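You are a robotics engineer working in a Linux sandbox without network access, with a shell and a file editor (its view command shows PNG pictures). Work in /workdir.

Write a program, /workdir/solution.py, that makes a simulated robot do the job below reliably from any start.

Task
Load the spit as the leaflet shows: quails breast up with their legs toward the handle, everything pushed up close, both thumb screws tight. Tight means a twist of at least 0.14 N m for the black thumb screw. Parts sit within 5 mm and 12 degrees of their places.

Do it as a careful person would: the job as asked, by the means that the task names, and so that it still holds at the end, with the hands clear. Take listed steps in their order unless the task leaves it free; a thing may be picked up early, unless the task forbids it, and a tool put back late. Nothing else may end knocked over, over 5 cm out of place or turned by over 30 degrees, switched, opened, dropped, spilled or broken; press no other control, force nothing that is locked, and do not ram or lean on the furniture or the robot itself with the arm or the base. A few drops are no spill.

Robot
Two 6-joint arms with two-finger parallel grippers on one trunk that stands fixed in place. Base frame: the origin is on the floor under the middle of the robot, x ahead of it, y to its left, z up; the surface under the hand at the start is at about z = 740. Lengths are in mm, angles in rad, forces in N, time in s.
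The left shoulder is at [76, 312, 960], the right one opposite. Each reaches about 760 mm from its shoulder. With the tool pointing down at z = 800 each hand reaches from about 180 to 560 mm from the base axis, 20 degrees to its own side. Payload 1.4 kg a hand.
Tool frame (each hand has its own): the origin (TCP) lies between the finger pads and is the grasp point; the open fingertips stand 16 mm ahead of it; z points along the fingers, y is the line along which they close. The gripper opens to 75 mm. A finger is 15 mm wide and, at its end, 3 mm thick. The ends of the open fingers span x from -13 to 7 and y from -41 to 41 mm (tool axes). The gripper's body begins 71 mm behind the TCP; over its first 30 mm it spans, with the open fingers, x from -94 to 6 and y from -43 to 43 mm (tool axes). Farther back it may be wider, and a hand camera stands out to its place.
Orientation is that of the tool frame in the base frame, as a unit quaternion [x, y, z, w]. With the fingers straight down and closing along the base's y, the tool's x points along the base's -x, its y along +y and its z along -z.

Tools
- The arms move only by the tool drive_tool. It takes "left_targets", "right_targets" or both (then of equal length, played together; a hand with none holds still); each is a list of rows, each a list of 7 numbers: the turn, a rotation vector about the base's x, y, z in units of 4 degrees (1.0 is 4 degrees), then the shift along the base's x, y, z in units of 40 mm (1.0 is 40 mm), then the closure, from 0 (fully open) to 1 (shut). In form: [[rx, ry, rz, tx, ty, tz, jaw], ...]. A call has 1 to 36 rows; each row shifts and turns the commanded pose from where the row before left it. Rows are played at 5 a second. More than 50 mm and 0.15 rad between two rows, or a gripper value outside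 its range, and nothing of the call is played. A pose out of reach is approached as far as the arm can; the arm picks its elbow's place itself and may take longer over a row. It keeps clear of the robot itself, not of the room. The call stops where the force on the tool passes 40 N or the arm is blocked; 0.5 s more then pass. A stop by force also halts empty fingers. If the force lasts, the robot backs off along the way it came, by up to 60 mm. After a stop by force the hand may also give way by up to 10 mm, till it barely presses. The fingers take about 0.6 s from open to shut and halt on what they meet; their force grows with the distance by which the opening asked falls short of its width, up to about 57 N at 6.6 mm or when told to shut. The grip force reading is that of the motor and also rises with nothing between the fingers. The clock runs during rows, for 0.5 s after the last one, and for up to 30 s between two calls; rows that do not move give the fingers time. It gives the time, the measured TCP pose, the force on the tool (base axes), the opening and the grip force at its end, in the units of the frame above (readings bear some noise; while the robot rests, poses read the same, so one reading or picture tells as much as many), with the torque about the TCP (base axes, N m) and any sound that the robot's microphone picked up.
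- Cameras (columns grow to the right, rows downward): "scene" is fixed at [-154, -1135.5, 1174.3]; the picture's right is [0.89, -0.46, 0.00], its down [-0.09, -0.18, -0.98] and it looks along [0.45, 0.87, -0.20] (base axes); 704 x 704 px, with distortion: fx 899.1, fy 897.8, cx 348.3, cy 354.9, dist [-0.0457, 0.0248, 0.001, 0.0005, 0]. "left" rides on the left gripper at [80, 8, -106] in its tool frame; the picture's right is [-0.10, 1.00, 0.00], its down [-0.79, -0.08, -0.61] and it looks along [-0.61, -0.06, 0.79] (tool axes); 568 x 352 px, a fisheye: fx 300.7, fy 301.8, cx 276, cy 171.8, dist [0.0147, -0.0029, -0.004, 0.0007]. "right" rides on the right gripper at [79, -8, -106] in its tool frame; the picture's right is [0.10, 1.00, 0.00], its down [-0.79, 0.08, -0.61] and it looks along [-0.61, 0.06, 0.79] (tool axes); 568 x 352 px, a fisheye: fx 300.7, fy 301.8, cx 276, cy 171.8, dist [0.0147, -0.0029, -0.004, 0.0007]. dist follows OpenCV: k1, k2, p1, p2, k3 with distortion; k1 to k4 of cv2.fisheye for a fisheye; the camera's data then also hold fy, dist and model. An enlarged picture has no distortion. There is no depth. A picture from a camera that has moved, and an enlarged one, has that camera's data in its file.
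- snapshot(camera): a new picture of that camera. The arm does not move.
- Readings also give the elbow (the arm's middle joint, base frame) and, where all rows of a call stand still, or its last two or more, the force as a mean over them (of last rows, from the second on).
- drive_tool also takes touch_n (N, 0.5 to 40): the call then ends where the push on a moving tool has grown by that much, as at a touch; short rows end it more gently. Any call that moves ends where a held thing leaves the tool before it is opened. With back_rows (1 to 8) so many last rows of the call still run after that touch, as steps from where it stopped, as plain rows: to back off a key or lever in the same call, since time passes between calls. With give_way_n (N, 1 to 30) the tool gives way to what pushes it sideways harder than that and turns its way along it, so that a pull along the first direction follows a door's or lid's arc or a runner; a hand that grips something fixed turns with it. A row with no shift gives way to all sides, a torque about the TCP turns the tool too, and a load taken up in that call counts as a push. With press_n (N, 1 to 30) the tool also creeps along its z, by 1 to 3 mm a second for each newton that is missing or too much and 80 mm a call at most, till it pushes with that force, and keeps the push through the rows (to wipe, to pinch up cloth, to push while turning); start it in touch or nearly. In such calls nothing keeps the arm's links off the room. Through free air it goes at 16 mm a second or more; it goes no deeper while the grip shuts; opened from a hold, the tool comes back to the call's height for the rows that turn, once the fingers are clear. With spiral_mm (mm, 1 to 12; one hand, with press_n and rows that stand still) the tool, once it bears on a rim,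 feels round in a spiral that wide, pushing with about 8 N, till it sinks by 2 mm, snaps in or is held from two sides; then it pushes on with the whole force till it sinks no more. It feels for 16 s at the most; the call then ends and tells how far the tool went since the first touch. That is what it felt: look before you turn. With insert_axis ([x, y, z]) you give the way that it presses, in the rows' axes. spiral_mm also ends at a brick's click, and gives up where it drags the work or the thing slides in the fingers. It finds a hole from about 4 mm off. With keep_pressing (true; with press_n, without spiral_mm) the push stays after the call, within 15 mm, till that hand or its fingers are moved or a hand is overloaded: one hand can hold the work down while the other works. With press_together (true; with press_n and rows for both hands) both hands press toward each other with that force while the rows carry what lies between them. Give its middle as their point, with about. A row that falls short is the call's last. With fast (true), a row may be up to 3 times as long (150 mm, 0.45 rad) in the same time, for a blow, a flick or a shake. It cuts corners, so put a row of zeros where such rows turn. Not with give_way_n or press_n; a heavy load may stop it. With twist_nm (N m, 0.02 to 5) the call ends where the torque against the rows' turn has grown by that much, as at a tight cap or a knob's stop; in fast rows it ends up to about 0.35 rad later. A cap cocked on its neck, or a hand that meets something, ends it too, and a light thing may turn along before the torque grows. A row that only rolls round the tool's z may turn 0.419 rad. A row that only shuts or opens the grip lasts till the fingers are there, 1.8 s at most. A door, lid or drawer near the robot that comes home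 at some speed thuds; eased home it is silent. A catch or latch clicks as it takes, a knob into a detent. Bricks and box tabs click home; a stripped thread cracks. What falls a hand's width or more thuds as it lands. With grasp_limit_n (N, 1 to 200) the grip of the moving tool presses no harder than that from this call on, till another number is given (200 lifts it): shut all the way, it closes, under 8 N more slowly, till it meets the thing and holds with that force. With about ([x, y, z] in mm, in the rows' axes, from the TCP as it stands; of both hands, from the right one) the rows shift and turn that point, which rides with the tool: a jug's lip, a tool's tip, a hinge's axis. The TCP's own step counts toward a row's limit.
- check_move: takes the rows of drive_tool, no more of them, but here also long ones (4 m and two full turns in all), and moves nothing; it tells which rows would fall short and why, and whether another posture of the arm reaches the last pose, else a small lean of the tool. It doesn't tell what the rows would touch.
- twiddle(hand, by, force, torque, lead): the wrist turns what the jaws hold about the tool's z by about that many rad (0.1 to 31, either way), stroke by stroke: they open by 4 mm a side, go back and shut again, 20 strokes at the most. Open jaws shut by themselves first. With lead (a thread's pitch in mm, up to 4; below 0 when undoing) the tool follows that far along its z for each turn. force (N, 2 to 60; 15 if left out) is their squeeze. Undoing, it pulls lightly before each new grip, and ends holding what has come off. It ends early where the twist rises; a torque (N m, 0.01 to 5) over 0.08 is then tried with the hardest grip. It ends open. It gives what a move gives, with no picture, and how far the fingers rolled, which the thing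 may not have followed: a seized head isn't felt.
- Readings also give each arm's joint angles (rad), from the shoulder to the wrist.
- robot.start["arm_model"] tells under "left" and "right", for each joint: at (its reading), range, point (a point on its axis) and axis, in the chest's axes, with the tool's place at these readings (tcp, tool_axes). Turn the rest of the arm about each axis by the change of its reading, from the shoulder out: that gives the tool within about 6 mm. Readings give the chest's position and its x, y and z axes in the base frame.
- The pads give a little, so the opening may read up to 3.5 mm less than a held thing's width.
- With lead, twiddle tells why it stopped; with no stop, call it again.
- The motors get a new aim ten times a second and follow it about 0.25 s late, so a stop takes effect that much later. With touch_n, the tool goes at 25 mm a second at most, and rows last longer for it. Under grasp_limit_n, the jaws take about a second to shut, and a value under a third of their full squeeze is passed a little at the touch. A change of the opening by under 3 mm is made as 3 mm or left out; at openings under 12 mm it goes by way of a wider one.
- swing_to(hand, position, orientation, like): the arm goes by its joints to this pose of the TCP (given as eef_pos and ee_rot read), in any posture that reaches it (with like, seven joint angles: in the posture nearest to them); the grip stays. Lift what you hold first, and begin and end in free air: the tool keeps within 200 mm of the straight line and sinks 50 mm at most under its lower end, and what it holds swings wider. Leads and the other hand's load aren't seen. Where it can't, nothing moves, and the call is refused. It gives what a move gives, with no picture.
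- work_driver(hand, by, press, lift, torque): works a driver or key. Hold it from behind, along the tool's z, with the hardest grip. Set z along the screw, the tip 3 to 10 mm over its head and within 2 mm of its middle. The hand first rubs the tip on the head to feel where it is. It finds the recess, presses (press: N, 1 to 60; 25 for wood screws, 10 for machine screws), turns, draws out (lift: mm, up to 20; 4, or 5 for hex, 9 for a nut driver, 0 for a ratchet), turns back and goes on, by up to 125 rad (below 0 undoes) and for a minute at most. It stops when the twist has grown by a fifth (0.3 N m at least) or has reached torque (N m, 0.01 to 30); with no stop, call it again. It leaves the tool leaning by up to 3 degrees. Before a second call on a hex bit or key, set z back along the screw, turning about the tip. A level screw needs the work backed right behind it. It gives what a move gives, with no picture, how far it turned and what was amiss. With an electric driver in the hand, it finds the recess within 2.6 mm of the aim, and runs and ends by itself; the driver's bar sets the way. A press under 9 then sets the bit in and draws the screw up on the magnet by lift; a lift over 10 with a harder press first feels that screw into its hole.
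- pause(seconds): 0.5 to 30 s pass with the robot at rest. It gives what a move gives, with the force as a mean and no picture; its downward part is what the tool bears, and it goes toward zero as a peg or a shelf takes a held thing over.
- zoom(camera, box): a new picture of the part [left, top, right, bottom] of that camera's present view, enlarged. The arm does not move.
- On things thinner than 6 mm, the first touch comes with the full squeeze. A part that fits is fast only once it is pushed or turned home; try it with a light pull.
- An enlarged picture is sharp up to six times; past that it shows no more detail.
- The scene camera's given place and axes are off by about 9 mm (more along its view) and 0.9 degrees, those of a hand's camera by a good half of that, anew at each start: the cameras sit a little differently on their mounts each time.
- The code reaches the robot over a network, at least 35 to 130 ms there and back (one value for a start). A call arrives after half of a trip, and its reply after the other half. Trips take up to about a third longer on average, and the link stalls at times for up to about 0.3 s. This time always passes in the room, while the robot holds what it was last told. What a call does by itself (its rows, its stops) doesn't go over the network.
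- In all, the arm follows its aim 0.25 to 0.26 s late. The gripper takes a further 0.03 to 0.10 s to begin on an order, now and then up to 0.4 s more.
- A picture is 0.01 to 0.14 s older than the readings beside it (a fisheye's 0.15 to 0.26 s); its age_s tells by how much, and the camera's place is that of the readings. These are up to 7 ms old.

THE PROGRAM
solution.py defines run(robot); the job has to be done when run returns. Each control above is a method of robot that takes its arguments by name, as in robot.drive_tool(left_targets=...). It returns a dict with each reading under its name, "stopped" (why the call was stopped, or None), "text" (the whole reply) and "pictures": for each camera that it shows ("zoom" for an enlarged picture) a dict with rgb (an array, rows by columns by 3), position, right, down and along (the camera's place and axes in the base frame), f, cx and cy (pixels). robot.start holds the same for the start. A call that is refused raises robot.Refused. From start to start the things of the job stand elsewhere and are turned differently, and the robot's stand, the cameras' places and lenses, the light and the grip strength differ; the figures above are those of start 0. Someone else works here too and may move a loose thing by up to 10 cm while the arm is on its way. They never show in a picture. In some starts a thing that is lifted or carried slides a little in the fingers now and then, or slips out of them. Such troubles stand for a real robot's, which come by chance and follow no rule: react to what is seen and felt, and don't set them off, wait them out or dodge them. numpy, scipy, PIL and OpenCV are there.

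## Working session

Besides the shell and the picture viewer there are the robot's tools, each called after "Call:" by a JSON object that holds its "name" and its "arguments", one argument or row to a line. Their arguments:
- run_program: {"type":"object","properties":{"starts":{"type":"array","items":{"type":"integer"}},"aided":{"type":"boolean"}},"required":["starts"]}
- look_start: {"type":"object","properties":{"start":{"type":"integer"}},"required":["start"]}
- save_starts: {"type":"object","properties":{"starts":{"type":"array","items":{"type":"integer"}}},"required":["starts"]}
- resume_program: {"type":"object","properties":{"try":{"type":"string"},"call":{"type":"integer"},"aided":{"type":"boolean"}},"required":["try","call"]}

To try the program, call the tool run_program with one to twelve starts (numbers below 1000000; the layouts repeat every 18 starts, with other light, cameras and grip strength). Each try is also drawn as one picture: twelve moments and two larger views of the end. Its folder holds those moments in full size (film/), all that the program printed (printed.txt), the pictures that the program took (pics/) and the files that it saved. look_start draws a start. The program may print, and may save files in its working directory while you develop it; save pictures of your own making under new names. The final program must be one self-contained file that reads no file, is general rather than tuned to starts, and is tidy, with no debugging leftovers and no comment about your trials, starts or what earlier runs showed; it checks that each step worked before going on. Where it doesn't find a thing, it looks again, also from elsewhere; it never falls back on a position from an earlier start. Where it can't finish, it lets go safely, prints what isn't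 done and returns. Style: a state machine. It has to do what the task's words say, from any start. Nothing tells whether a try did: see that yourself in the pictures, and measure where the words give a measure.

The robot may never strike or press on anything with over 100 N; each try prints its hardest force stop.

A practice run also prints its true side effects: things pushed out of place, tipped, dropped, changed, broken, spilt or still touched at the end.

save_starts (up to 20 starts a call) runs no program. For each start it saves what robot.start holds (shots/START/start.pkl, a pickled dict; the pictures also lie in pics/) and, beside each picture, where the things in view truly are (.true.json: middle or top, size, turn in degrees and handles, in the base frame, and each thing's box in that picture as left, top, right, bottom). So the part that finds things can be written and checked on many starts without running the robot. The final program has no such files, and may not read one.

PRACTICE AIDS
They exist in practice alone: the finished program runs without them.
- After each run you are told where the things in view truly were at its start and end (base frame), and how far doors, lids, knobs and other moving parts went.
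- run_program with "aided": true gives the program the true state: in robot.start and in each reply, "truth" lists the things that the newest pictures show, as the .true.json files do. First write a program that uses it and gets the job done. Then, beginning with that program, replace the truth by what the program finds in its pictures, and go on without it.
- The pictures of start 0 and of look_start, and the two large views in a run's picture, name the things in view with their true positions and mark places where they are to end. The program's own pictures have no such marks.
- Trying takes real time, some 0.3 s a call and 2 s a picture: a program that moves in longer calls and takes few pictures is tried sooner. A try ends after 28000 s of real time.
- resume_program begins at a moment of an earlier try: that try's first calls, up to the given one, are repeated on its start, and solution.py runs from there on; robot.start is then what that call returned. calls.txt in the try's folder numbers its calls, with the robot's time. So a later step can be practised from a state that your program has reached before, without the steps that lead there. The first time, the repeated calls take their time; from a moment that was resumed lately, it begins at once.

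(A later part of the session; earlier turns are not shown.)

```bash
cd /workdir && cat src/h_plans.py src/i_hands.py
```

```text
# ---------------------------------------------------------------------------
# Choosing grips
# ---------------------------------------------------------------------------
Mount = collections.namedtuple("Mount", "arm grip flip")
Mount.__doc__ = """A grip in the part's frame with which an arm can put it on the spit, turned by flip."""
Take = collections.namedtuple("Take", "cost arm grip")
Take.__doc__ = """A grip for moving a part on the table."""
Drag = collections.namedtuple("Drag", "cost arm tool shift")
Drag.__doc__ = """A pose of the shut fingers on top of a part, and the shift by which they draw it along the table."""


def grip_cost(world, arm, T, option, skip):
    """How awkward a grip on a thing at T is; infinite if it cannot be done."""
    tool = T @ option.T
    q = arm.reach(tool, 0.08)
    if q is None or tool[2, 2] > -0.33 or arm.reach(backed(tool, APPROACH), 0.08) is None:
        return np.inf
    opening = min(option.width + option.spare, FULL_OPENING)
    pieces = hand_at(tool, opening)
    low = min(piece.low[2] for piece in pieces) - TABLE
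    gap = world.gap(pieces + hand_at(tool, option.width)[:2] + hand_at(tool, 0)[:1], skip, 10.0) if low > 1.8 else low
    for distance in (APPROACH, APPROACH / 2):
        gap = world.gap(hand_at(backed(tool, distance), opening), skip, gap) if gap > 2.0 else gap
    if gap <= 2.0:
        return np.inf
    return (option.cost + 0.15 * norm(q - READY) + 0.2 * (10 - gap) + 0.1 * max(6 - low, 0)
            + 1.5 * max(0.9 - q[2] + ELBOW_BEND, 0) + 2 * world.failures_near(tool))


def best_mount(world, thing, T, mounts):
    """The cheapest of the mounts by which the thing can be taken at T, after its cost."""
    options = [(grip_cost(world, mount.arm, T, mount.grip, (thing,)), mount) for mount in mounts]
    return min(options, key=lambda option: option[0], default=(np.inf, None))


def fitted_grip(thing, hold, R, cost, spare=11.0):
    """The deepest grip with the tool's axes R whose pads both bear on the hold, or None."""
    middle = apply(thing.T, hold.middle)
    x, y, z = ((apply(thing.T, thing.shape.points) - middle) @ R).T
    own = np.abs(y) < hold.width / 2 + 8
    for depth in (9, 6.5, 4, 2, 0, -2, -4, -6)[2 * (thing.name == "handle"):]:
        back, thick = (np.interp(depth - z, (0, 27, 49, 60), values) for values in ((-7, -34, -67, -96), (3, 8, 15, 21)))
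        swept = (z < depth + 1.5) & (x < 6.5) & (x > back - 2)
        borne = y[own & (z < depth - 2.5) & (x < 3.5) & (x > back + 1)]
        if not len(borne) or min(borne.max(), -borne.min()) < (0.46 * hold.width - 0.4 if hold.round else 0.4 * hold.width):
            return None
        width, centre = np.ptp(y[swept & own]), (y[swept & own].max() + y[swept & own].min()) / 2
        tool = pose(R, middle + R @ (-2, centre, depth - 16))
        if width + spare < FULL_OPENING and (np.abs(y - centre) - thick > (width + spare) / 2 + 2)[swept & ~own].all() \
                and min(piece.low[2] for piece in hand_at(tool, width + spare)) > TABLE + 2.5:
            return Grip(inverse(thing.T) @ tool, width, cost + 0.06 * max(4 - depth, 0), spare, max(width - hold.width, 0))
    return None


def downward_directions():
    for tilt in np.arange(8) * 0.17:
        count = max(1, int(np.sin(tilt) * 30))
        for azimuth in np.arange(count) * 2 * np.pi / count:
            yield np.array([np.sin(tilt) * np.cos(azimuth), np.sin(tilt) * np.sin(azimuth), -np.cos(tilt)])


def ways_to_take(world, arms, thing):
    """Yields grips for moving a part, good ones first, with which it can be laid down as it should be."""
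    kind, options, spins = kind_of(thing.name), [], np.arange(24)[:, None] * np.pi / 12
    ups = np.array([thing.T[:3, :3] @ (rest @ alike)[2, :3] for rest in next_rests(thing) for alike in kind.alike])
    for hold, z in itertools.product(kind.holds, downward_directions()):
        axis = thing.T[:3, :3] @ hold.axis
        tilt = np.arccos(min(-z[2], (-ups @ z).max(), 1))
        across = unit(np.cross(z, axis + 1e-3 * EY))
        closings = across * np.cos(spins) + np.cross(z, across) * np.sin(spins)
        askew = (np.arcsin if hold.round else np.arccos)(np.minimum(np.abs(closings @ axis), 1))
        costs = hold.cost + 2.5 * askew + 0.5 * np.abs(closings[:, 2]) + 0.3 * tilt + 0.5 * tilt ** 2
        usable = (askew < (0.45 if hold.round or thing.name == "quail" else 0.8)) & (tilt < 1.22)
        options += [(cost, hold, y, z) for cost, y in zip(costs[usable], closings[usable])]
    for cost, hold, y, z in sorted(options, key=lambda option: option[0]):
        R = axes_from(y, z)
        able = [arm for arm in arms if arm.reach(pose(R, apply(thing.T, hold.middle) - 16 * z), 0.06) is not None]
        option = fitted_grip(thing, hold, R, cost) if able else None
        for arm in able if option else ():
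            total = grip_cost(world, arm, thing.T, option, (thing,))
            if np.isfinite(total):
                yield Take(total, arm, option)


def ways_to_drag(world, arms, thing, outward):
    """Yields ways to drag a part outward along the table."""
    points, options = apply(thing.T, thing.shape.points), []
    tips = np.array([(x, y, 16) for x in (-5, 6.5) for y in (-3, 3)])
    for middle in {tuple(hold.middle) for hold in kind_of(thing.name).holds}:
        spot = apply(thing.T, middle)
        spot[2] = points[norm((points - spot)[:, :2]) < 12 - 6 * bool(middle[1]), 2].max(initial=spot[2])
        for z, spin in itertools.product(downward_directions(), np.arange(18) * np.pi / 9):
            R = turn(spin * z) @ axes_from(EY, z)
            ends = tips @ R.T
            edge = np.r_[ends.mean(0)[:2] - 5 * z[:2], ends[:, 2].min()]
            options.append((0.03 * norm(spot - thing.place) + 0.5 * z @ outward, pose(R, spot - edge)))
    for cost, tool in sorted(options, key=lambda option: option[0]):
        able = [arm for arm in arms if arm.reach(tool, 0.12) is not None]
        if not able or min(piece.low[2] for piece in hand_at(tool, 0)) < TABLE + 8:
            continue
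        gap = world.gap(hand_at(shifted(tool, 7 * EZ), 0) + hand_at(shifted(tool, -5 * EZ), 0), (thing,), 8.0)
        for angle, length in itertools.product((0, 0.4, -0.4, 0.8, -0.8, 1.2, -1.2, 1.5, -1.5), (90, 60, 35)) if gap > 3 else ():
            shift = length * turn(angle * EZ) @ outward
            able_too = [arm for arm in able if arm.reach(shifted(tool, shift), 0.1) is not None]
            if able_too and all(world.gap(hand_at(shifted(tool, share * shift), 0) +
                                          [Thing("", thing.shape, shifted(thing.T, share * shift))], (thing,), 4.0) > 3
                                for share in np.linspace(1, 0, length // 12, endpoint=False)):
                yield Drag(cost + 0.3 * (8 - gap) - 0.04 * shift @ outward + 2 * world.failures_near(tool),
                           able_too[0], tool, shift)
                break


def free_places(world, thing, near):
    """Yields poses in which a part lies free on the table, the nearest to a point first."""
    kind = kind_of(thing.name)
    for x, y in sorted(itertools.product(range(260, 631, 35), range(-515, 516, 35)), key=lambda spot: norm(spot - near[:2])):
        for yaw in np.arange(12) * np.pi / 6 if cv2.pointPolygonTest(world.border, (x, y), True) > 55 else ():
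            places = [pose(turn(yaw * EZ), (x, y, TABLE)) @ rest for rest in next_rests(thing)]
            if world.gap([Thing("", kind.shape, places[0])], (thing,), 20.0) >= 20:
                yield from places


def ways_to_lay(name, T):
    """Poses at which to let go of a part, so that it comes to lie at T. The handle may tip over an edge on to it."""
    lays = [T @ alike for alike in kind_of(name).alike]
    return lays + [shifted(lay @ pose(turn(roll * EX)), 4.5 * EZ) for lay in lays for roll in (-0.2, 0.2) if name == "handle"]


def plan_transfer(world, later, takes, thing, mounts):
    """One of the takes and a free place on the table at which the thing can be had by one of the mounts.

    later is the world as it will be by then."""
    best = (np.inf, None, None)
    handy = np.array([400, 150 * np.mean([mount.arm.side for mount in mounts])])
    for count, T in enumerate(free_places(later, thing, handy)):
        if best[0] < min(take.cost + take.grip.cost for take in takes) + 2 + 0.004 * count:
            break
        cost = min(best_mount(later, thing, T, mounts)[0], 8.0)
        for take, lay in itertools.product(takes, ways_to_lay(thing.name, T)):
            if cost + take.cost + take.grip.cost < best[0]:
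                total = cost + take.cost + grip_cost(world, take.arm, lay, take.grip, (thing,)) + 0.3 * (lay - T)[2, 3]
                best = min(best, (total, take, lay), key=lambda entry: entry[0])
    if best[1] is None:
        raise Trouble("there is no place to lay the %s" % thing.name)
    return best[1:]


# ---------------------------------------------------------------------------
# Handling parts
# ---------------------------------------------------------------------------
class Hands:
    """Taking, checking and putting down parts. upset: the kinds of part that may lie any way up."""

    def __init__(self, robot):
        self.arms = [Arm(robot, "left", 1), Arm(robot, "right", -1)]
        self.world = World()
        self.upset = {"screw"}

    def use(self, arm, opening=None):
        """Gets the other arm out of the way and sets the fingers."""
        for other in self.arms:
            if other is not arm and norm(other.q - PARKED) > 0.2:
                self.world.travel(other, PARKED)
        if opening is not None and abs(opening - arm.opening) > 1:
            arm.set_fingers(opening, grasp_limit_n=20)

    def nearest_arm(self, point):
        return self.arms[0 if point[1] > 0 else 1]

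    def go(self, arm, tool):
        q = arm.reach(tool, 0.04)
        if q is None:
            raise Trouble("the %s arm does not reach where it has to go" % arm.name)
        self.world.travel(arm, q)

    def close_views(self, point, size, count, target=(), arm=None, wishes=None):
        """Enlarged views of a point from several sides."""
        arm, views = arm or self.nearest_arm(point), []
        self.use(arm, FULL_OPENING)
        for wish in wishes or [None] * count:
            lines = [unit(point - view.eye) for view in views]
            self.world.travel(arm, self.world.viewpoint(arm, point, target, lines, wish=wish))
            views.append(arm.zoom(point, size))
        return views

    def views_of(self, thing, count):
        views = self.close_views(thing.place, view_size(thing), count, [thing])
        return self.world.screen(views, thing.place, view_size(thing) / 2, [thing])

    def observe(self, thing, count=2):
        """Measures a part that lies on the table."""
        views = self.views_of(thing, count)
        T, found = locate(thing.name, swung(thing.T, EZ, (0, -0.12, 0.12, -0.25, 0.25)), grid([12, 12, 6]), views,
                          lying(thing.name))
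        if found < kind_of(thing.name).sure + 0.1:
            found, T = max((found, T), fit_at_spot(thing.name, np.r_[thing.place[:2], TABLE], views, True),
                           key=lambda result: result[0])
        if found < kind_of(thing.name).sure:
            raise Missing("the %s is not where it was" % thing.name)
        thing.put(T)

    def take(self, arm, thing, option, look=True):
        """Shuts the fingers on a part, after a last look at it from close by."""
        kind, T = kind_of(thing.name), thing.T
        self.use(arm, min(option.width + option.spare, FULL_OPENING))
        self.go(arm, backed(T @ option.T, APPROACH))
        if look:
            views = self.world.screen([arm.zoom(thing.place, view_size(thing))], thing.place, 50, [thing])
            T, found = locate(thing.name, swung(T, EZ, (0, -0.08, 0.08)), grid([6, 6, 0], 1.0), views,
                              (0.02, 0.01, 0.05, 1.5, 1.5, 1))
            if found < 0.85 * kind.sure:
                raise Missing("the %s is not where it was" % thing.name)
        goal = T @ option.T
        arm.glide(backed(goal, 12))
        arm.settle(backed(goal, 12), 1.8, 2, [goal[:3, 2]])
        arm.glide(goal, 5)
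        if arm.settle(goal, 1.2, 3) > 4:
            raise self.world.failure(goal, "the fingers do not get round the %s" % thing.name)
        grasp, slack = inverse(T) @ arm.tool, 10.5 if thing.name == "quail" else 2.5
        arm.set_fingers(0, grasp_limit_n=kind.squeeze)
        if not -slack - option.give < arm.width - option.width < slack:
            raise self.world.failure(goal, "the fingers did not get hold of the %s" % thing.name)
        arm.held, arm.grasp, arm.held_width, arm.taken_at = thing, grasp, arm.width, None

    def lift(self, arm, thing, option):
        """Takes a part and raises it, or draws it out where there is no room above."""
        self.take(arm, thing, option)
        back = -APPROACH * arm.tool[:3, 2]
        arm.taken_at = arm.tool, max((24 * EZ, 14 * EZ + back / 2, back), key=lambda shift: min(
            self.world.gap(hand_at(shifted(arm.tool, share * shift), arm.width), (thing,), 4.0) for share in (0.5, 1)))
        arm.withdraw(arm.taken_at[1])

    def drag(self, arm, thing, tool, shift):
        """Draws a part along the table under the tips of the shut fingers."""
        above, push = shifted(tool, 6 * EZ), np.r_[0, 0, 0, -3 * EZ]
        self.use(arm, 0)
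        self.go(arm, above)
        if arm.settle(above, 1.5, 3) > 5:
            raise self.world.failure(tool, "the fingers do not get over the %s" % thing.name)
        arm.slide(above, -EZ, 11, 2.0, 5)
        start = arm.tool
        arm.follow([arm.q], load=push)
        arm.glide(shifted(start, shift), 8, load=push)
        thing.put(shifted(thing.T, difference(arm.tool, start)[3:] * [1, 1, 0]))
        arm.follow([arm.q], load=np.zeros(6))
        arm.withdraw(10 * EZ)

    def view_of_hold(self, arm, centre=(0, 0, 0)):
        """An enlarged view of the held part, round a point in its frame."""
        thing, place = arm.held, apply(arm.held_pose, centre)
        return self.world.screen([arm.zoom(place, view_size(thing) + 25)], place, 50, [thing, *self.world.named("rod")])[0]

    def check_hold(self, arm, centre=(0, 0, 0)):
        """Measures how the held part sits in the fingers; returns the view."""
        view, name = self.view_of_hold(arm, centre), arm.held.name
        tool, soft, sure = arm.tool, name == "quail", kind_of(name).sure
        tips = apply(tool, (0, 0, 8))
        guesses = swung(arm.held_pose, tool[:3, 2], (0, -0.1, 0.1, -0.2, 0.2) if soft else (0,), tips)
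        spread = (0.05, 0.06, 0.08, 3, 3, 3) if soft else (0.05, 0.05, 0.05, 1.5, 1.5, 1.5)
        T, found = locate(name, guesses, grid([4, 6, 0] if soft else [2, 0, 2], 1.0) @ tool[:3, :3].T, [view], spread)
        if found < sure + (0.2 if soft else 0.1):
            guesses = [T for guess in guesses for T in swung(guess, tool[:3, 1], np.arange(-4, 5) * 0.1, tips)]
            wider = locate(name, guesses, grid([9, 3, 6], 1.5) @ tool[:3, :3].T, [view], spread)
            T, found = wider if wider[1] > found + 0.06 else (T, found)
        if found < 0.6 * sure:
            raise Trouble("the %s does not sit in the fingers as it should" % name)
        arm.grasp = inverse(T) @ tool
        return view

    def let_go(self, arm, spare):
        """Opens the fingers, at first only so far that the part settles between them, and draws the hand back."""
        thing, width = arm.held, arm.width
        arm.relax()
        thing.put(arm.held_pose)
        arm.held = None
        if spare > 10:
            arm.set_fingers(width + 4.5)
        arm.set_fingers(min(width + spare, FULL_OPENING))
        arm.withdraw(-35 * arm.tool[:3, 2])

    def put_down(self, arm, tool, way_out=22 * EZ, doubt=0.0):
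        """Brings the hand to about a pose, against way_out, until its load touches the table; then lets go."""
        thing, out = arm.held, unit(way_out)
        tool = shifted(tool, max(TABLE - 3 - apply(tool @ inverse(arm.grasp), thing.shape.corners)[:, 2].min(), 0) * EZ)
        self.go(arm, shifted(tool, way_out))
        start = shifted(tool, (7 + doubt) * out)
        arm.glide(start)
        arm.settle(start, 2.0, 1)
        arm.slide(start, -out, 9 + doubt, 1.0, 5)
        self.let_go(arm, 10)
        thing.put(settled(thing.name, thing.T))
```

```bash
cd /workdir && cat src/j_scan.py
```

```text
# ---------------------------------------------------------------------------
# Finding things: a map of the table made from many wide views
# ---------------------------------------------------------------------------
class Map:
    """The table from above. tint: brightness, red against green and green against blue, all against the table's."""
    STEP, CORNER, SIZE = 2.0, np.array([180.0, -720.0]), (350, 720)

    def __init__(self, views, border=None):
        self.views = views
        self.places = self.CORNER + self.STEP * np.stack(np.indices(self.SIZE), -1)
        points = np.dstack([self.places, np.full(self.SIZE, TABLE + 8)])
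        layers = np.full((*self.SIZE, 4, len(views)), 255, np.uint8)
        for k, view in enumerate(views):
            near = norm(points - view.eye) < 600
            pixels = np.full((*self.SIZE, 2), -1.0)
            pixels[near] = view.project(points[near])
            edges = norm(view.slopes(1.0))
            edges = cv2.GaussianBlur(np.clip(edges - 2.5 * np.median(edges), 0, 0.08), (0, 0), 2.5)
            shown = view.shows(pixels)
            layers[shown, :, k] = sample(np.dstack([view.rgb, 2500 * edges]), pixels)[shown].round()
        layers.sort(kind="stable")
        count = (layers[..., 3:, :] < 255).sum(-1, keepdims=True)
        known = count[..., 0, 0] >= 2
        middle = np.take_along_axis(layers, np.maximum(count - 1, 0) // 2, -1)[..., 0].astype(np.float32)
        colour = np.log(middle[..., :3] + 25)
        central = known & (np.abs(self.places - (480, 0)) < (120, 500)).all(-1)
        colour -= np.median(colour[central if border is None else known], axis=0)
        self.tint = colour @ np.array([[1 / 3, 1, 0], [1 / 3, -1, 1], [1 / 3, 0, -1]]) * known[..., None]
        self.edges = np.minimum(middle[..., 3] / 100, 1) * known
        self.border = self.table_border(known) if border is None else border
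        self.open = self.footprint([self.border[:, 0]], 12)
        self.edges *= cv2.erode(self.open, np.ones((25, 25), np.uint8), borderValue=0)

    def table_border(self, known):
        plain = known & (self.edges < 0.2) & (self.tint[..., 1:].sum(-1) < 0.27) & (self.tint[..., 0] > -0.55)
        labels = cv2.connectedComponents(cv2.erode(plain.astype(np.uint8), np.ones((7, 7), np.uint8)))[1]
        return cv2.convexHull(self.places[labels == np.bincount(labels[labels > 0]).argmax()].astype(np.float32))

    def footprint(self, outlines, grow=0.0, corner=CORNER, size=SIZE, filled=True):
        mask = np.zeros(size, np.uint8)
        for outline in outlines:
            hull = cv2.convexHull(np.rint((outline[:, 1::-1] - corner[::-1]) / self.STEP).astype(np.int32))
            cv2.fillConvexPoly(mask, hull, int(filled))
            cv2.polylines(mask, [hull], True, 1, 1 + int(2 * grow / self.STEP))
        return mask.astype(np.float32)

    def likeness(self, tint, spread):
        """Where the map has about a tint, near edges."""
        return np.exp(-0.5 * norm((self.tint - tint) / spread) ** 2) * np.minimum(8 * cv2.blur(self.edges, (21, 21)), 1)

    def strike_out(self, thing):
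        """Takes a thing out of the search; of one that parts may lie on, only its edge."""
        if thing.name == "leaflet":
            self.open *= 1 - self.footprint([apply(thing.T, [(-210, 0, 0), (210, 0, 0), (290, 400, 0), (-290, 400, 0)])], 10)
        elif thing.name in ("stand", "holder", "tray"):
            self.edges *= 1 - self.footprint([apply(thing.T, thing.shape.pieces[0])], 9, filled=False)
        elif thing.low[2] < TABLE + 25:
            self.open *= 1 - self.footprint([apply(thing.T, piece) for piece in thing.shape.pieces], 8)

    def spots(self, score, pieces, yaws, contrast=1.0, least=0.1, apart=30):
        """Yields level poses at which the pieces cover much of a score and their surroundings little, best first."""
        half = int((max(norm(piece[:, :2]).max() for piece in pieces) + 14) / self.STEP)
        window = np.full(2, -half * self.STEP), (2 * half + 1,) * 2
        best, which = np.zeros(self.SIZE, np.float32), np.zeros(self.SIZE)
        for yaw in yaws:
            inner, outer = (self.footprint([piece @ turn(yaw * EZ).T for piece in pieces], grow, *window) for grow in (0, 12))
            kernel = inner / inner.sum() - contrast * (outer - inner) / (outer - inner).sum()
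            response = cv2.filter2D(score.astype(np.float32), -1, kernel, borderType=cv2.BORDER_CONSTANT)
            best, which = np.maximum(best, response), np.where(response > best, yaw, which)
        while (best * self.open).max() > least:
            peak = np.unravel_index((best * self.open).argmax(), self.SIZE)
            best[norm(self.places - self.places[peak]) < apart] = 0
            yield pose(turn(which[peak] * EZ), np.r_[self.places[peak], TABLE])

    def spots_of(self, name):
        """Yields the likely places of a part that has a colour of its own; without a name, of anything with edges."""
        if name in ("quail", "handle"):
            return self.spots(self.likeness(*TINTS[name]), kind_of(name).shape.pieces, HALF_CIRCLE[::5], 0.7, 0.12, 40)
        score, contrast = (self.likeness(*TINTS[name]), 0.7) if name else (self.edges * self.open, 0.4)
        return self.spots(score, upright(lathe([(0, 12)])), [0.0], contrast, 0.12, 22)

    def views_at(self, point, count):
        """The nearest views that show a point."""
        return sorted((view for view in self.views if view.shows(view.project(point[None]), 12)[0]),
                      key=lambda view: norm(view.eye - point))[:count]


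TINTS = {"stand": ((-0.69, -0.21, 0.02), (0.25, 0.08, 0.08)), "holder": ((0, -0.43, -0.25), (0.3, 0.15, 0.12)),
         "bearing": ((-0.3, 0.16, 0.56), (0.35, 0.12, 0.2)), "handle": ((-0.34, 0.26, 0.21), (0.25, 0.09, 0.09)),
         "quail": ((0.1, 0.1, 0.035), (0.2, 0.035, 0.04)), "screw": ((-0.9, 0, 0), (0.35, 0.09, 0.09))}
HALF_CIRCLE = np.arange(60) * np.pi / 60
TO_THE_RIGHT = np.arange(-12, 13) * 0.04 - np.pi / 2


def find_stand(chart):
    for spot in chart.spots(chart.likeness(*TINTS["stand"]), STAND.pieces[:1], TO_THE_RIGHT[9:16]):
        T, found = search(STAND, swung(shifted(spot, ROD_HEIGHT * EZ), EZ, np.arange(-3, 4) * 0.04), grid([30, 14, 16]),
                          chart.views_at(spot[:3, 3], 10), (0.02, 0.02, 0.05, 8, 8, 8), spans=(5, 4, 3, 2))
        if found > 0.35:
            return T
    raise Missing("the stand is not seen")


def find_furniture(chart, rod):
    """The leaflet, the holder and the tray, as far as they are in view."""
    brightness = cv2.blur(chart.tint[..., 0], (5, 15))
    brightening = np.clip((np.roll(brightness, -11, 0) - np.roll(brightness, 11, 0)) / 0.25, 0, 1) * chart.edges
    things = []
    for name, shape, height, score, pieces, yaws in (
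            ("leaflet", LEAFLET, 0, brightening * (chart.places[..., 0] > rod.place[0] - 40),
             [block((-210, -1, 0), (210, 1, 0)).reshape(-1, 3)], TO_THE_RIGHT),
            ("holder", HOLDER, 9, chart.likeness(*TINTS["holder"]), HOLDER.pieces, HALF_CIRCLE),
            ("tray", TRAY, 7, chart.edges, TRAY.pieces[1:], HALF_CIRCLE)):
        for spot in itertools.islice(chart.spots(score * chart.open, pieces, yaws, 0.2, 0.5), 1):
            T, _ = search(shape, swung(shifted(spot, height * EZ), EZ, (0, -0.025, 0.025)), grid([12, 12, 0]),
                          chart.views_at(spot[:3, 3], 14), (0.005, 0.005, 0.04, 8, 8, 1.5), 1, spans=(5, 4, 3, 2))
            things.append(Thing(name, shape, T))
            chart.strike_out(things[-1])
    return things


def levelling(points):
    """The move of the frame that brings points, which lie on the table, to the table's height."""
    middle = np.mean(points, 0)
    rows, heights = np.c_[np.ones(len(points)), (points - middle)[:, :2]], points[:, 2] - TABLE
    plane = np.array([np.median(heights), 0, 0])
    for scale in (6, 3, 2, 2):
        weighted = rows.T / (1 + ((heights - rows @ plane) / scale) ** 2) ** 2
        plane = np.linalg.solve(weighted @ rows + np.diag([0, 1, 1]) / 0.012 ** 2, weighted @ heights)
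    return shifted(turned(np.eye(4), np.array([-plane[2], plane[1], 0]), middle), -plane[0] * EZ)


PARTS = collections.Counter({"quail": 3, "handle": 1, "bearing": 1, "screw": 2, "end fork": 2, "double fork": 2})


class Finder(Hands):
    """Finding the spit and its parts."""

    def __init__(self, robot):
        super().__init__(robot)
        self.rod = self.length = None

    def move_frame(self, move, views=()):
        for view in views:
            view.T = move @ view.T
        for thing in self.world.things[1:]:
            thing.put(move @ thing.T)
        for arm in self.arms:
            arm.base = move @ arm.base

    def look_round(self):
        """Calibrates the arms and finds the stand; returns the views."""
        self.world, self.rod = World(), None
        for arm in self.arms:
            arm.regain_aim()
        shots = survey(self.arms)
        calibrate(self.arms, shots)
        views = [shot[3] for shot in shots]
        T = find_stand(Map(views))
        self.rod = Thing("rod", ROD, T)
        self.world.things += [Thing("stand", STAND, T), self.rod]
        self.move_frame(levelling(apply(T, [-ROD_HEIGHT * EZ])), views)
        return views

    def level(self):
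        """Sets the frame level with the table that the parts lie on."""
        feet = [thing.place - (kind_of(thing.name).rests[0][2, 3] + 4 * (thing.name == "quail")) * EZ
                for thing in self.world.named(*PARTS)]
        self.move_frame(levelling(np.array(feet + [self.rod.place - ROD_HEIGHT * EZ])))

    def look_again(self):
        """Looks over the whole table for the parts that are not where they were thought to be."""
        for arm in self.arms:
            self.use(arm, FULL_OPENING)
        for arm in self.arms:
            self.world.travel(arm, SURVEY_JOINTS[0])
        self.take_stock(self.chart_table([shot[3] for shot in survey(self.arms)]))

    def look_near(self, place):
        """Looks round a place for the parts that are not where they were thought to be."""
        arm, point, views = self.nearest_arm(place), np.r_[place[:2], TABLE + 15], []
        self.use(arm, FULL_OPENING)
        for _ in range(5):
            self.world.travel(arm, self.world.viewpoint(arm, point, (), [unit(point - view.eye) for view in views], 240))
            views.append(arm.snapshot())
        chart = self.chart(views, self.world.border)
        chart.open *= norm(chart.places - place[:2]) < 170
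        self.take_stock(chart, trusting=True)

    def chart(self, views, border=None):
        tall = [thing for thing in self.world.things[1:] if thing.high[2] > TABLE + 75 and thing.name != "leaflet"]
        for view in views:
            view.cover(tall, TABLE + 25)
        return Map(views, border)

    def chart_table(self, views):
        """Maps the whole table and places the furniture on it."""
        chart, world = self.chart(views), self.world
        world.border = chart.border
        world.things = [thing for thing in world.things if thing.name not in ("leaflet", "holder", "tray")]
        world.things += find_furniture(chart, self.rod)
        return chart

    def take_stock(self, chart, trusting=False):
        """Forgets the parts that have gone from their places, and finds those that are lacking.

        If trusting, a clear fit to the map's views will do; else each find is checked from close by."""
        world, doubtful = self.world, []
        for thing in self.on_table():
            near = world.screen(chart.views_at(thing.place, 7), thing.place, 50, [thing])
            if len(near) > 3 and locate(thing.name, [thing.T], grid([4, 4, 0]), near, lying(thing.name))[1] < 0.28:
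                world.things.remove(thing)
        for thing in world.things[1:]:
            chart.strike_out(thing)
        for name in ("quail", "handle", "bearing", "screw", None):
            for spot in itertools.islice(chart.spots_of(name), PARTS[name] + 2 if name else 12):
                names = [lacking for lacking in self.lacking() if name in (lacking, None)]
                near = chart.views_at(spot[:3, 3], 7)
                if names and len(near) > 2:
                    found, lead, thing = self.identify(spot[:3, 3], names, near)
                    if found > 0.45:
                        chart.strike_out(thing)
                    if trusting and found > 0.48 + 0.06 * (thing.name == "screw") and lead > 0.08:
                        world.things.append(thing)
                    else:
                        doubtful.append((found + 0.1 * bool(name), thing.place if found > 0.4 else spot[:3, 3]))
        tried = []
        for _, place in sorted(doubtful, key=lambda entry: -entry[0]):
            place = np.r_[place[:2], TABLE]
            known = tried + [thing.place for thing in self.on_table()]
            if self.lacking() and len(tried) < 3 + 2 * len(self.lacking()) + len(known) * trusting and \
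                    all(norm((place - other)[:2]) > 24 for other in known):
                tried.append(place)
                with contextlib.suppress(Trouble):
                    found, _, thing = self.identify(place, self.lacking(), self.close_views(place + 16 * EZ, 150, 3))
                    if found > kind_of(thing.name).sure:
                        world.things.append(thing)

    def on_table(self):
        return [thing for thing in self.world.named(*PARTS) if thing.low[2] < TABLE + 25]

    def lacking(self):
        return list(PARTS - collections.Counter(thing.name for thing in self.world.things))

    def identify(self, spot, names, views):
        """The named part that fits best near a spot, after the share of its edges found and its lead over the others."""
        fits = []
        for name in names:
            found, T = fit_at_spot(name, spot, self.world.screen(views, spot, 70), name in self.upset)
            thing = Thing(name, kind_of(name).shape, T)
            fits.append((found * (self.world.gap([thing], enough=1.0) > -8), thing))
        fits.sort(key=lambda entry: -entry[0])
        return fits[0][0], fits[0][0] - (fits[1][0] if fits[1:] else 0), fits[0][1]

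    def measure_rod(self):
        stand, = self.world.named("stand")
        ends = []
        for arm, shape, s, size, reach in ((self.arms[0], COLLAR, 0, 110, [8, 8, 6]),
                                           (self.arms[1], ROD_END, ROD_LENGTH, 130, [26, 14, 8])):
            guess = self.rod.T @ pose(None, s * EX)
            views = self.close_views(apply(guess, (-15 if s else 10, 0, 0)), size, 3, [self.rod], arm)
            T, found = search(shape, [guess], grid(reach), views, (0.02, 0.01, 0.03, 8, 8, 8))
            if found < 0.35:
                raise Trouble("the rod is not seen clearly")
            ends.append(T[:3, 3])
        along = unit(ends[1] - ends[0])
        self.length = norm(ends[1] - ends[0])
        self.rod.put(pose(axes_from(np.cross(EZ, along), np.cross(along, np.cross(EZ, along))), ends[0]))
        stand.put(self.rod.T)
```

```bash
cd /workdir && cat src/k_rod.py src/l_screws.py
```

```text
# ---------------------------------------------------------------------------
# Working along the rod (s: mm from the collar)
# ---------------------------------------------------------------------------
Step = collections.namedtuple("Step", "name seat flip entry")
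Step.__doc__ = """entry: how far before its seat a part meets the tines or the quail before it."""
LEAFLET_STEPS = [Step("bearing", 12, UNTURNED, 0), Step("end fork", 35, UNTURNED, 0), Step("quail", 93, UNTURNED, 35),
                 Step("double fork", 147, UNTURNED, 20), Step("quail", 201, UNTURNED, 35),
                 Step("double fork", 255, UNTURNED, 20), Step("quail", 309, UNTURNED, 35),
                 Step("end fork", 367, HALF_TURN, 20), Step("handle", 430, UNTURNED, 0)]
QUAIL_REAR_WALLS, QUAIL_SAG, TIPPED = 29.0, 1.5, 0.2


def poor_view(arm, tool):
    """How badly a hand at a pose in a quail's frame sees how the quail lies across the rod."""
    look = -unit((tool @ arm.mount)[:3, 3])[0]
    return 4 * max(look - 0.63, 0) + 2 * max(-look - 0.25, 0)


class Loader(Finder):
    """Threading parts onto the rod and pushing them home."""

    def __init__(self, robot):
        super().__init__(robot)
        self.loaded = []

    @property
    def along(self):
        return self.rod.T[:3, 0]

    def slot(self, s, aside=0.0, height=0.0):
        return self.rod.T @ pose(None, (s, aside, height))

    def on_rod(self, T):
        return inverse(self.rod.T) @ T

    def station(self, T):
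        return self.on_rod(T)[0, 3]

    def roll(self, T):
        return np.arcsin(self.on_rod(T)[2, 1])

    def across_sight(self, eye):
        return unit(np.cross(eye - self.rod.place, self.along))

    def rod_error(self, view, s, covers):
        """How far across the line of sight a view shows the rod from its known place."""
        stations = np.arange(max(s - 130, 2), min(s + 130, self.length - POINT_LENGTH), 1.5)
        across, shifts = self.across_sight(view.eye), np.arange(-22, 23) * 0.25
        eye, scores, lines = apply(inverse(self.rod.T), view.eye), -0.004 * shifts ** 2, 0
        for corner in square(0, 4, 4):
            points = apply(self.rod.T, stations[:, None] * EX + corner)
            keep = view.shows(view.project(points), 4) & ((eye * corner).max() > 20)
            for thing in covers:
                keep[keep] = ~thing.hides(points[keep], view.eye, 1.5)
            if keep.sum() >= 7:
                pixels = view.project(points[keep, None] + shifts[:, None] * across)
                normals = unit(view.project(points[keep] + self.along) - view.project(points[keep]))[:, ::-1] * [1, -1]
                slopes = sample(view.slopes(max(0.9, 0.3 * view.scale(points[keep].mean(0)))), pixels)
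                strength = norm(np.einsum("nskc,nk->nsc", slopes.reshape(*pixels.shape, 3), normals))
                crest = strength / np.maximum(cv2.dilate(strength, np.ones((1, 7), np.uint8)), 1e-6)
                scores += (crest ** 2 * strength ** 2 / (strength ** 2 + FAINT_EDGE ** 2)).mean(0)
                lines += 1
        return across * shifts[scores.argmax()] * (lines > 1 and scores.max() > 0.45 * lines)

    def fit_on_rod(self, name, T, views, reach):
        """The pose of a part on the rod, up to reach mm along it from T, and the share of its edges that were found."""
        soft, seen = name == "quail", self.on_rod(T)
        flip = max((a @ b for a in (UNTURNED, HALF_TURN) for b in QUARTER_ROLLS), key=lambda T: np.trace(T.T @ seen))
        rolls = self.roll(T) + np.array([0, -0.2, 0.2] + [-0.4, 0.4] * (len(views) > 1)) if soft else [0.0]
        guesses = [self.slot(seen[0, 3], -15 * roll, -QUAIL_SAG * soft) @ pose(turn(yaw * EZ) @ turn(roll * EX)) @
                   (UNTURNED if soft else flip) for roll in rolls for yaw in (0, -0.07, 0.07)]
        shifts = grid([reach, 9, 3], 1.4) if soft else grid([reach, 0, 0], 1.0)
        return locate(name, guesses, shifts @ self.rod.T[:3, :3].T, views,
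                      (0.15, 0.025, 0.1, 5, 5, 4.5) if soft else (0.1, 0.02, 0.07, 4, 0.5, 0.5))

    def against_rod(self, arm, T, view):
        """The held part's pose T, corrected by how far the view shows the rod from its known place."""
        return shifted(T, -self.rod_error(view, self.station(T), self.loaded + [Thing("", arm.held.shape, T)]))

    def sight(self, arm):
        """Measures where the held quail is on the rod, and takes that into the grasp if it is seen well."""
        view = self.view_of_hold(arm)
        T, found = self.fit_on_rod("quail", arm.held_pose, [view], 22)
        if found > 0.42:
            T, inward = self.against_rod(arm, T, view), np.cross(self.along, self.across_sight(view.eye))
            arm.grasp = inverse(shifted(T, inward * (-0.8 * QUAIL_SAG - self.on_rod(T)[2, 3]) / inward[2])) @ arm.tool

    def seat(self, step):
        """Where the next part comes to a stop, going by the part before it or, for the handle, by the rod's point."""
        if step.name == "handle":
            return step.seat + self.length - ROD_LENGTH
        return step.seat + (self.station(self.loaded[-1].T) - LEAFLET_STEPS[len(self.loaded) - 1].seat if self.loaded else 0)

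    def anchor(self, arm):
        """Takes into the grasp that the rod runs through the middle of the held part."""
        T = arm.held_pose
        arm.grasp = inverse(pose(T[:3, :3], self.slot(self.station(T))[:3, 3])) @ arm.tool

    def stops(self, step):
        """Where a part waits before the point, and where it is safely on the rod."""
        lead = -apply(step.flip, kind_of(step.name).shape.corners)[:, 0].min()
        return self.length + lead + 22, max(self.length - 32, step.seat)

    def can_pass(self, arm, tool, width, name, margin=0.09):
        """Whether a hand at work on the rod reaches a pose, can draw back from it, and clears what lies on the table."""
        ignored = [thing for thing in self.world.things if thing.low[2] > TABLE + 40 or thing is arm.held or
                   (name == "handle" and thing.name in PARTS)]
        return all(arm.reach(backed(tool, back), margin) is not None for back in (0, 25)) and \
            self.world.gap(hand_at(tool, width + 8), ignored, 5.0) > 2.5

    def rod_mounts(self, step):
        kind, mounts = kind_of(step.name), []
        waiting, safe = self.stops(step)
        for arm, option in itertools.product(self.arms, kind.mounts):
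            if all(self.can_pass(arm, self.slot(s) @ option.T, option.width, step.name, 0.1)
                   for s in np.linspace(waiting, safe - 8, 4)):
                flips = [step.flip @ alike for alike in kind.alike]
                mounts += [Mount(arm, option._replace(T=inverse(flip) @ option.T), flip) for flip in flips]
        return mounts

    def thread(self, arm, step, flip):
        """Brings the held part over the rod's point."""
        waiting, safe = self.stops(step)
        mouth = self.length + kind_of(step.name).half
        self.go(arm, self.slot(waiting) @ flip @ arm.grasp)
        for lift, roll in ((0, 0), (2.5, 0.1), (-2.5, -0.1)):
            arm.glide(self.slot(mouth + 9) @ flip @ arm.grasp)
            view = self.check_hold(arm)
            arm.grasp = inverse(self.against_rod(arm, arm.held_pose, view)) @ arm.tool
            start = self.slot(mouth + 5, 0, lift) @ pose(turn(roll * EX)) @ flip @ arm.grasp
            arm.glide(start, 5)
            arm.settle(start, 1.3, 4, [self.along])
            if arm.slide(start, -self.along, 28, 4, 10) > 24:
                arm.slide(self.slot(mouth - 23) @ flip @ arm.grasp, -self.along, mouth - 23 - safe, 6, 25)
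                if self.station(arm.held_pose) < safe + 15:
                    return
        if step.name == "handle":  # Its outside does not tell how its square socket lies: the other way, then.
            arm.grasp = pose(turn(np.pi / 4 * EX)) @ arm.grasp
        raise Trouble("the %s does not go onto the rod" % step.name)

    def farthest(self, arm, option, width, name, s, goal):
        """How far toward the goal an arm can take a grip, given in the rod's frame."""
        while s > goal and self.can_pass(arm, self.slot(max(s - 4, goal)) @ option, width, name):
            s -= 4
        return max(s, goal)

    def best_reach(self, thing, options, s, goal, back=0.0):
        """The arm and the grip that get a part farthest toward the goal, and how far that is.

        The grip must also do for drawing the part back by so many mm."""
        skip, ranked = [self.rod, thing] + self.loaded, []
        for arm, option in itertools.product(self.arms, options):
            cost = grip_cost(self.world, arm, self.slot(s), option, skip)
            if np.isfinite(cost) and (not back or self.can_pass(arm, self.slot(s + back) @ option.T, option.width, thing.name)):
                end = self.farthest(arm, option.T, option.width, thing.name, s, goal)
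                if self.world.gap(hand_at(self.slot(end) @ option.T, option.width + 8), skip, 3.0) > 2:
                    cost += 0.04 * (end - goal) + (end > goal) + poor_view(arm, option.T) * (thing.name == "quail")
                    ranked.append((cost + 3 * (end > max(s - 8, goal)), len(ranked), arm, option, end))
        if not ranked or min(ranked)[4] > max(s - 8, goal):
            raise Trouble("no hand reaches the %s on the rod" % thing.name)
        return min(ranked)[2:]

    def regrip(self, thing, step, flip, back=0.0):
        """Takes hold of a part that is on the rod; returns the arm."""
        seen, s, soft = thing.T, self.station(thing.T), step.name == "quail"
        arm, option, _ = self.best_reach(thing, kind_of(step.name).mounts, s, min(s, step.seat - 6), back)
        option = option._replace(T=inverse(flip) @ option.T, spare=18 if soft or s > step.seat + 22 else 9)
        thing.put(self.slot(s, *self.on_rod(seen)[1:3, 3] * soft) @ flip)
        self.take(arm, thing, option, look=False)
        if soft:
            arm.grasp = inverse(seen) @ arm.tool
            self.sight(arm)
        else:
            arm.grasp = option.T
        return arm

    def upright(self, arm, flip):
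        """The held part's turn in the rod's frame, set straight; a quail that has tipped keeps its roll."""
        roll = self.roll(arm.held_pose)
        return pose(turn(roll * EX)) if arm.held.name == "quail" and abs(roll) > TIPPED else flip

    def carry(self, arm, step, flip):
        """Takes the held part along the rod; tells whether this hand can go on to its seat."""
        soft, s = step.name == "quail", self.station(arm.held_pose)
        if not soft:
            self.anchor(arm)
        elif abs(self.roll(arm.held_pose)) > TIPPED:
            return False
        end = self.farthest(arm, flip @ arm.grasp, arm.width, step.name, s, step.seat - 6)
        stop = max(end, self.seat(step) + (step.entry + 8 if step.entry else -6 if step.name == "handle" else 16))
        if s > stop + 3:
            arm.slide(self.slot(s, 0, -QUAIL_SAG * soft) @ flip @ arm.grasp, -self.along, s - stop, 6, free=s - step.seat)
        if soft and s > stop + 30 and poor_view(arm, arm.grasp) > 0.4:
            return False
        return end <= step.seat + (-2 if soft else 6) and self.station(arm.held_pose) < stop + 10

    def draw_back(self, arm, step, flip):
        """Draws the held part clear of the part before it."""
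        if step.name != "quail":
            self.anchor(arm)
        arm.slide(arm.tool, self.along, self.seat(step) + step.entry + 12 - self.station(arm.held_pose), 5, 12)

    def tines_aside(self, distance):
        """How far to the side the last part loaded points, at a distance behind its middle."""
        T = self.on_rod(self.loaded[-1].T)
        return T[1, 3] * (self.loaded[-1].name == "quail") + distance * T[1, 0] / T[0, 0]

    def spike(self, arm, step, offsets):
        """Pushes the held quail onto the tines and up to its seat, feeling for them at some offsets to the side."""
        first = self.seat(step) + step.entry + 6
        if self.station(arm.held_pose) > first - 16:
            for offset in offsets:
                aim = self.slot(first, self.tines_aside(44) + offset, -QUAIL_SAG)
                arm.glide(aim @ arm.grasp, 6)
                self.sight(arm)
                arm.settle(aim @ arm.grasp, 0.9, 4, [self.along, EZ])
                if arm.slide(aim @ arm.grasp, -self.along, 22, 3, 11) > 18:
                    arm.grasp = pose(None, 0.5 * offset * EY) @ arm.grasp
                    break
            else:
                return False
        s = self.station(arm.held_pose)
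        arm.slide(self.slot(s, 0, -QUAIL_SAG) @ arm.grasp, -self.along, s - step.seat + 8, 4, 12)
        return True

    def stab(self, arm, step, flip, offsets):
        """Pushes the held fork's tines into the quail before it, as far as the finger between them allows."""
        first = self.seat(step) + step.entry + 6
        for offset in offsets:
            pointing = pose(turn(-np.clip((self.tines_aside(QUAIL_REAR_WALLS) + offset) / 42, -0.12, 0.12) * EZ - 0.015 * EY))
            aim = self.slot(first) @ pointing @ flip
            self.anchor(arm)
            arm.glide(aim @ arm.grasp, 6)
            self.anchor(arm)
            arm.settle(aim @ arm.grasp, 0.9, 4, self.rod.T[:3, :3].T)
            self.anchor(arm)
            if arm.slide(aim @ arm.grasp, -self.along, step.entry - 1, 3, 10) > step.entry - 6:
                return True
        return False

    def leave_on_rod(self, arm, flip, seated):
        """Lets go of a part on the rod. A quail tips unless it is first set down on the rod's middle."""
        soft = arm.held.name == "quail"
        if soft:
            arm.glide(shifted(arm.tool, -2.5 * EZ), 3, load=np.r_[np.zeros(5), -1.0])
            if not seated:
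                self.sight(arm)
            s, _, height = self.on_rod(arm.held_pose)[:3, 3]
            goal = self.slot(s, -0.8 * arm.tool[:3, 2] @ self.rod.T[:3, 1], height) @ self.upright(arm, flip) @ arm.grasp
            if norm(difference(goal, arm.tool)[3:]) > 3:
                arm.glide(goal, 4)
            arm.settle(goal, 1.2, 3, [self.along])
        self.let_go(arm, 22 if soft else 6 if seated else 10)

    def push_home(self, thing, step, flip, force):
        """Pushes a part along the rod with the tips of the shut fingers until it stops."""
        for _ in range(3):
            s = self.station(thing.T) + 8
            arm, option, end = self.best_reach(thing, fingertips(step.name), s, step.seat - 9)
            start = self.slot(s) @ option.T
            self.use(arm, 0)
            self.go(arm, backed(start, 25))
            arm.glide(start, 8)
            arm.settle(start, 1.5, 3, [self.along])
            got = arm.slide(start, -self.along, s - end, force, 12, free=s - step.seat - 3)
            thing.put(self.slot(s - got) @ flip)
            arm.withdraw(7 * self.along - 4 * arm.tool[:3, 2])
            arm.withdraw(-25 * arm.tool[:3, 2])
            if got < s - end - 3 or end < step.seat - 4:
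                return

    def measure_on_rod(self, things, reach=22):
        """Looks at neighbouring parts on the rod; the last of them may be reach mm from where it is thought to be."""
        ends = [self.station(things[0].T) - kind_of(things[0].name).half,
                self.station(things[-1].T) + kind_of(things[-1].name).half]
        middle, size = self.slot(np.mean(ends))[:3, 3], ends[1] - ends[0] + 45 + 2 * reach
        covers = list(dict.fromkeys(self.loaded + things))
        views = self.close_views(middle, size, 2, covers + [self.rod], wishes=[unit(self.rod.T[:3, 1] - 1.1 * EZ), -EZ])
        for view in views:
            view.T = shifted(view.T, -self.rod_error(view, np.mean(ends), covers))
        for thing in things[::-1]:
            self.world.screen(views, thing.place, view_size(thing) / 2, [thing] + [self.rod] * (thing.name == "quail"))
            T, found = self.fit_on_rod(thing.name, thing.T, views, reach if thing is things[-1] else 14)
            if found > kind_of(thing.name).sure + 0.05 * (thing.name == "quail"):
                thing.put(T)
            elif thing is things[-1]:
                raise Missing("the %s is not seen on the rod" % thing.name)

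    def seek_on_rod(self, thing, step, flip):
        """Looks for a part along the free length of the rod, first where it is thought to be."""
        thought, s = thing.T, self.station(thing.T)
        others = [other for other in np.arange(step.seat + 25, self.length + 25, 65) if abs(other - s) > 12]
        for station in [s] + sorted(others, key=lambda other: abs(other - s)):
            thing.put(self.slot(station) @ flip)
            with contextlib.suppress(Missing):
                return self.measure_on_rod([thing], 36)
        thing.put(thought)
        raise Missing("the %s is not on the rod" % thing.name)

    def sits_level(self, thing):
        T = self.on_rod(thing.T)
        return thing.name != "quail" or (abs(self.roll(thing.T)) < TIPPED and abs(T[1, 3]) < 3.8 and abs(T[1, 0]) < 0.14)


# ---------------------------------------------------------------------------
# The thumb screws
# ---------------------------------------------------------------------------
LEAD_IN, THREAD_TRAVEL, PITCH = 3.5, 4.7, 0.8
AZIMUTHS = np.arange(-16, 16) * np.pi / 16


class Screwer(Loader):
    """Standing the thumb screws in the end forks' bosses and turning them tight."""

    def screw_mounts(self, world, fork):
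        kind, mounts = kind_of("screw"), []
        for arm, option in itertools.product(self.arms, kind.mounts):
            if self.best_azimuth(world, arm, fork, option)[0] < 4:
                mounts += [Mount(arm, option._replace(T=inverse(flip) @ option.T), flip) for flip in kind.alike]
        return mounts

    def best_azimuth(self, world, arm, fork, option):
        """The cost of standing a screw in the fork's boss from the best side, and that side."""
        knob, skip = apply(fork.T, (0, 0, BOSS_TOP + SCREW_REACH)), (fork, arm.held)
        low, high = ([grip_cost(world, arm, standing(knob + lift * EZ, azimuth), option, skip) for azimuth in AZIMUTHS]
                     for lift in (-LEAD_IN, 16))
        costs = np.maximum(low, np.maximum(np.roll(high, 2), np.roll(high, -2)))
        return costs.min(), AZIMUTHS[costs.argmin()]

    def find_boss(self, fork, arm, views, screws, spread):
        """The top of an end fork's boss, from views taken by the hand that held its screw at the poses in screws."""
        for view, T in zip(self.world.screen(views, fork.place, 40, [fork, arm.held]), screws):
            view.screens.append(Thing("screw", SCREW, T))
        T, found = locate(fork.name, [fork.T], grid([4, 2, 2], 1.0) @ fork.T[:3, :3].T, views, spread)
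        if found < 0.3:
            raise Trouble("the end fork's boss is not seen")
        return apply(T, BOSS_TOP * EZ)

    def hover(self, arm, fork, flip):
        """Looks at the boss from three sides; returns the tool's pose that has the held screw's tip on its top."""
        cost, azimuth = self.best_azimuth(self.world, arm, fork, Grip(flip @ arm.grasp, arm.width, 0))
        if not np.isfinite(cost):
            raise Trouble("the screw is not held well for the boss")
        top, views, screws = apply(fork.T, BOSS_TOP * EZ), [], []
        for swing in (0.4, -0.4, 0.0):
            self.go(arm, standing(top + (SCREW_REACH + 16) * EZ, azimuth + swing) @ flip @ arm.grasp)
            views.append(arm.zoom(top, 80))
            screws.append(arm.held_pose)
        top = self.find_boss(fork, arm, views, screws, (0.05, 0.01, 0.05, 3, 2, 2))
        self.check_hold(arm, SCREW_REACH * EX)
        return standing(top + SCREW_REACH * EZ, azimuth) @ flip @ arm.grasp

    def insert(self, arm, fork, flip):
        """Stands the held screw in the fork's boss.

        The tip first touches the boss's rim. There it is as high as the hole, so one view tells the way to the hole."""
        start = shifted(self.hover(arm, fork, flip), 3.5 * self.along + 6 * EZ)
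        tip, rim = apply(inverse(arm.grasp), SCREW_REACH * EX), []
        for nudge in (0, 0, 0.7, -0.7, 0, 1.4, -1.4, 0, 0.7, -0.7, 2.1, -2.1, 0, 0, 0):
            arm.glide(start, 5)
            arm.settle(start, 0.6, 5, [EZ])
            if arm.slide(start, -EZ, 5 + LEAD_IN if rim else 13, 1.5, 3) > 11.5:
                raise Trouble("the screw does not touch the boss")
            view = self.check_hold(arm, SCREW_REACH * EX)
            touch, seen = apply(arm.tool, tip), apply(arm.held_pose, SCREW_REACH * EX)
            top = self.find_boss(fork, arm, [view], [arm.held_pose], (0.04, 0.01, 0.03, 2, 1.5, 2))
            miss, away = view.on_level(view.project(top), seen[2]) - seen, unit((seen - view.eye) * [1, 1, 0])
            if rim and touch[2] < np.percentile(rim, 65) - 1.9 and miss @ away > 1.0:
                return
            rim.append(touch[2])
            arm.glide(shifted(arm.tool, 3.5 * EZ), 4)
            start = shifted(start, touch + miss + nudge * away + 2.5 * EZ - apply(start, tip))
        raise Trouble("the screw does not go into the boss")

    def measure_screw(self, screw, fork):
        """Looks at a screw in its boss and returns how deep its tip is in."""
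        views = self.views_of(screw, 3)
        T, found = locate("screw", [screw.T], grid([5, 5, 6], 1.0), views, (0.01, 0.1, 0.1, 3, 3, 3))
        if found < kind_of("screw").sure:
            raise Missing("the screw does not stand in its boss")
        screw.put(T)
        self.world.screen(views, fork.place, 40, [fork])
        T, found = locate(fork.name, [fork.T], grid([4, 2, 2], 1.0) @ fork.T[:3, :3].T, views, (0.08, 0.02, 0.05, 3, 2, 2))
        if found > 0.3:
            fork.put(T)
        return BOSS_TOP - apply(inverse(fork.T) @ screw.T, SCREW_REACH * EX)[2]

    def best_swing(self, screw, fork):
        """The arm, the grip and the azimuths of the longest clear stroke round the knob."""
        strokes = []
        for arm, tilt in itertools.product(self.arms, (0.15, 0.3, 0.5, 0.7, 0.9, 1.1)):
            option, run = knob_grip(tilt)._replace(spare=12), []
            for azimuth in np.r_[AZIMUTHS[::-1], AZIMUTHS[::-1] - 2 * np.pi]:
                T = standing(screw.place - 2 * EZ, azimuth)
                run = run + [azimuth] if grip_cost(self.world, arm, T, option, (screw, fork)) < 3 else []
                strokes.append((min(len(run), 15) - 4 * tilt, len(strokes), arm, option, run[-15:]))
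        _, _, arm, option, run = max(strokes)
        if len(run) < 4:
            raise Trouble("no hand can turn the screw")
        return arm, option, run[0], run[-1]

    def tighten(self, screw, fork, strokes=60):
        """Turns a screw stroke by stroke, until it twice holds against the twist."""
        arm, option, first, last = self.best_swing(screw, fork)
        knob, held_up = screw.place.copy(), 0

        def arc(start, end, step):
            return [arm.reach(standing(knob, start + (end - start) * share) @ option.T, 0.0)
                    for share in eased(abs(end - start) / step)]

        def azimuth():
            y = arm.tool[:3, 1]
            return first - (first + 1 - np.arctan2(-y[0], y[1])) % (2 * np.pi) + 1

        self.use(arm, option.width + option.spare)
        self.go(arm, backed(standing(knob, first) @ option.T, APPROACH))
        arm.glide(standing(knob, first) @ option.T, 8)
        for _ in range(strokes):
            arm.settle(standing(knob, first) @ option.T, 1.0, 3, [EZ])
            arm.set_fingers(0, grasp_limit_n=30)
            if abs(arm.width + 1 - option.width) > 3:
                raise Trouble("the fingers missed the screw's knob")
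            arm.follow(arc(first, max(last, first - 0.8), 0.05) if held_up else arc(first, last, 0.1), twist_nm=0.25)
            turned_by = first - azimuth()
            held_up = (held_up + 1 if turned_by < 0.5 else 1) if arm.stopped else 0
            knob[2] = max(knob[2] - PITCH * turned_by / (2 * np.pi), screw.place[2] - THREAD_TRAVEL)
            arm.set_fingers(option.width + option.spare)
            if not arm.in_step:
                arm.regain_aim()
            if held_up == 2:
                break
            arm.follow(arc(azimuth(), first, 0.125))
        screw.put(pose(screw.T[:3, :3], knob))
        arm.withdraw(-35 * arm.tool[:3, 2])
        return held_up == 2
```

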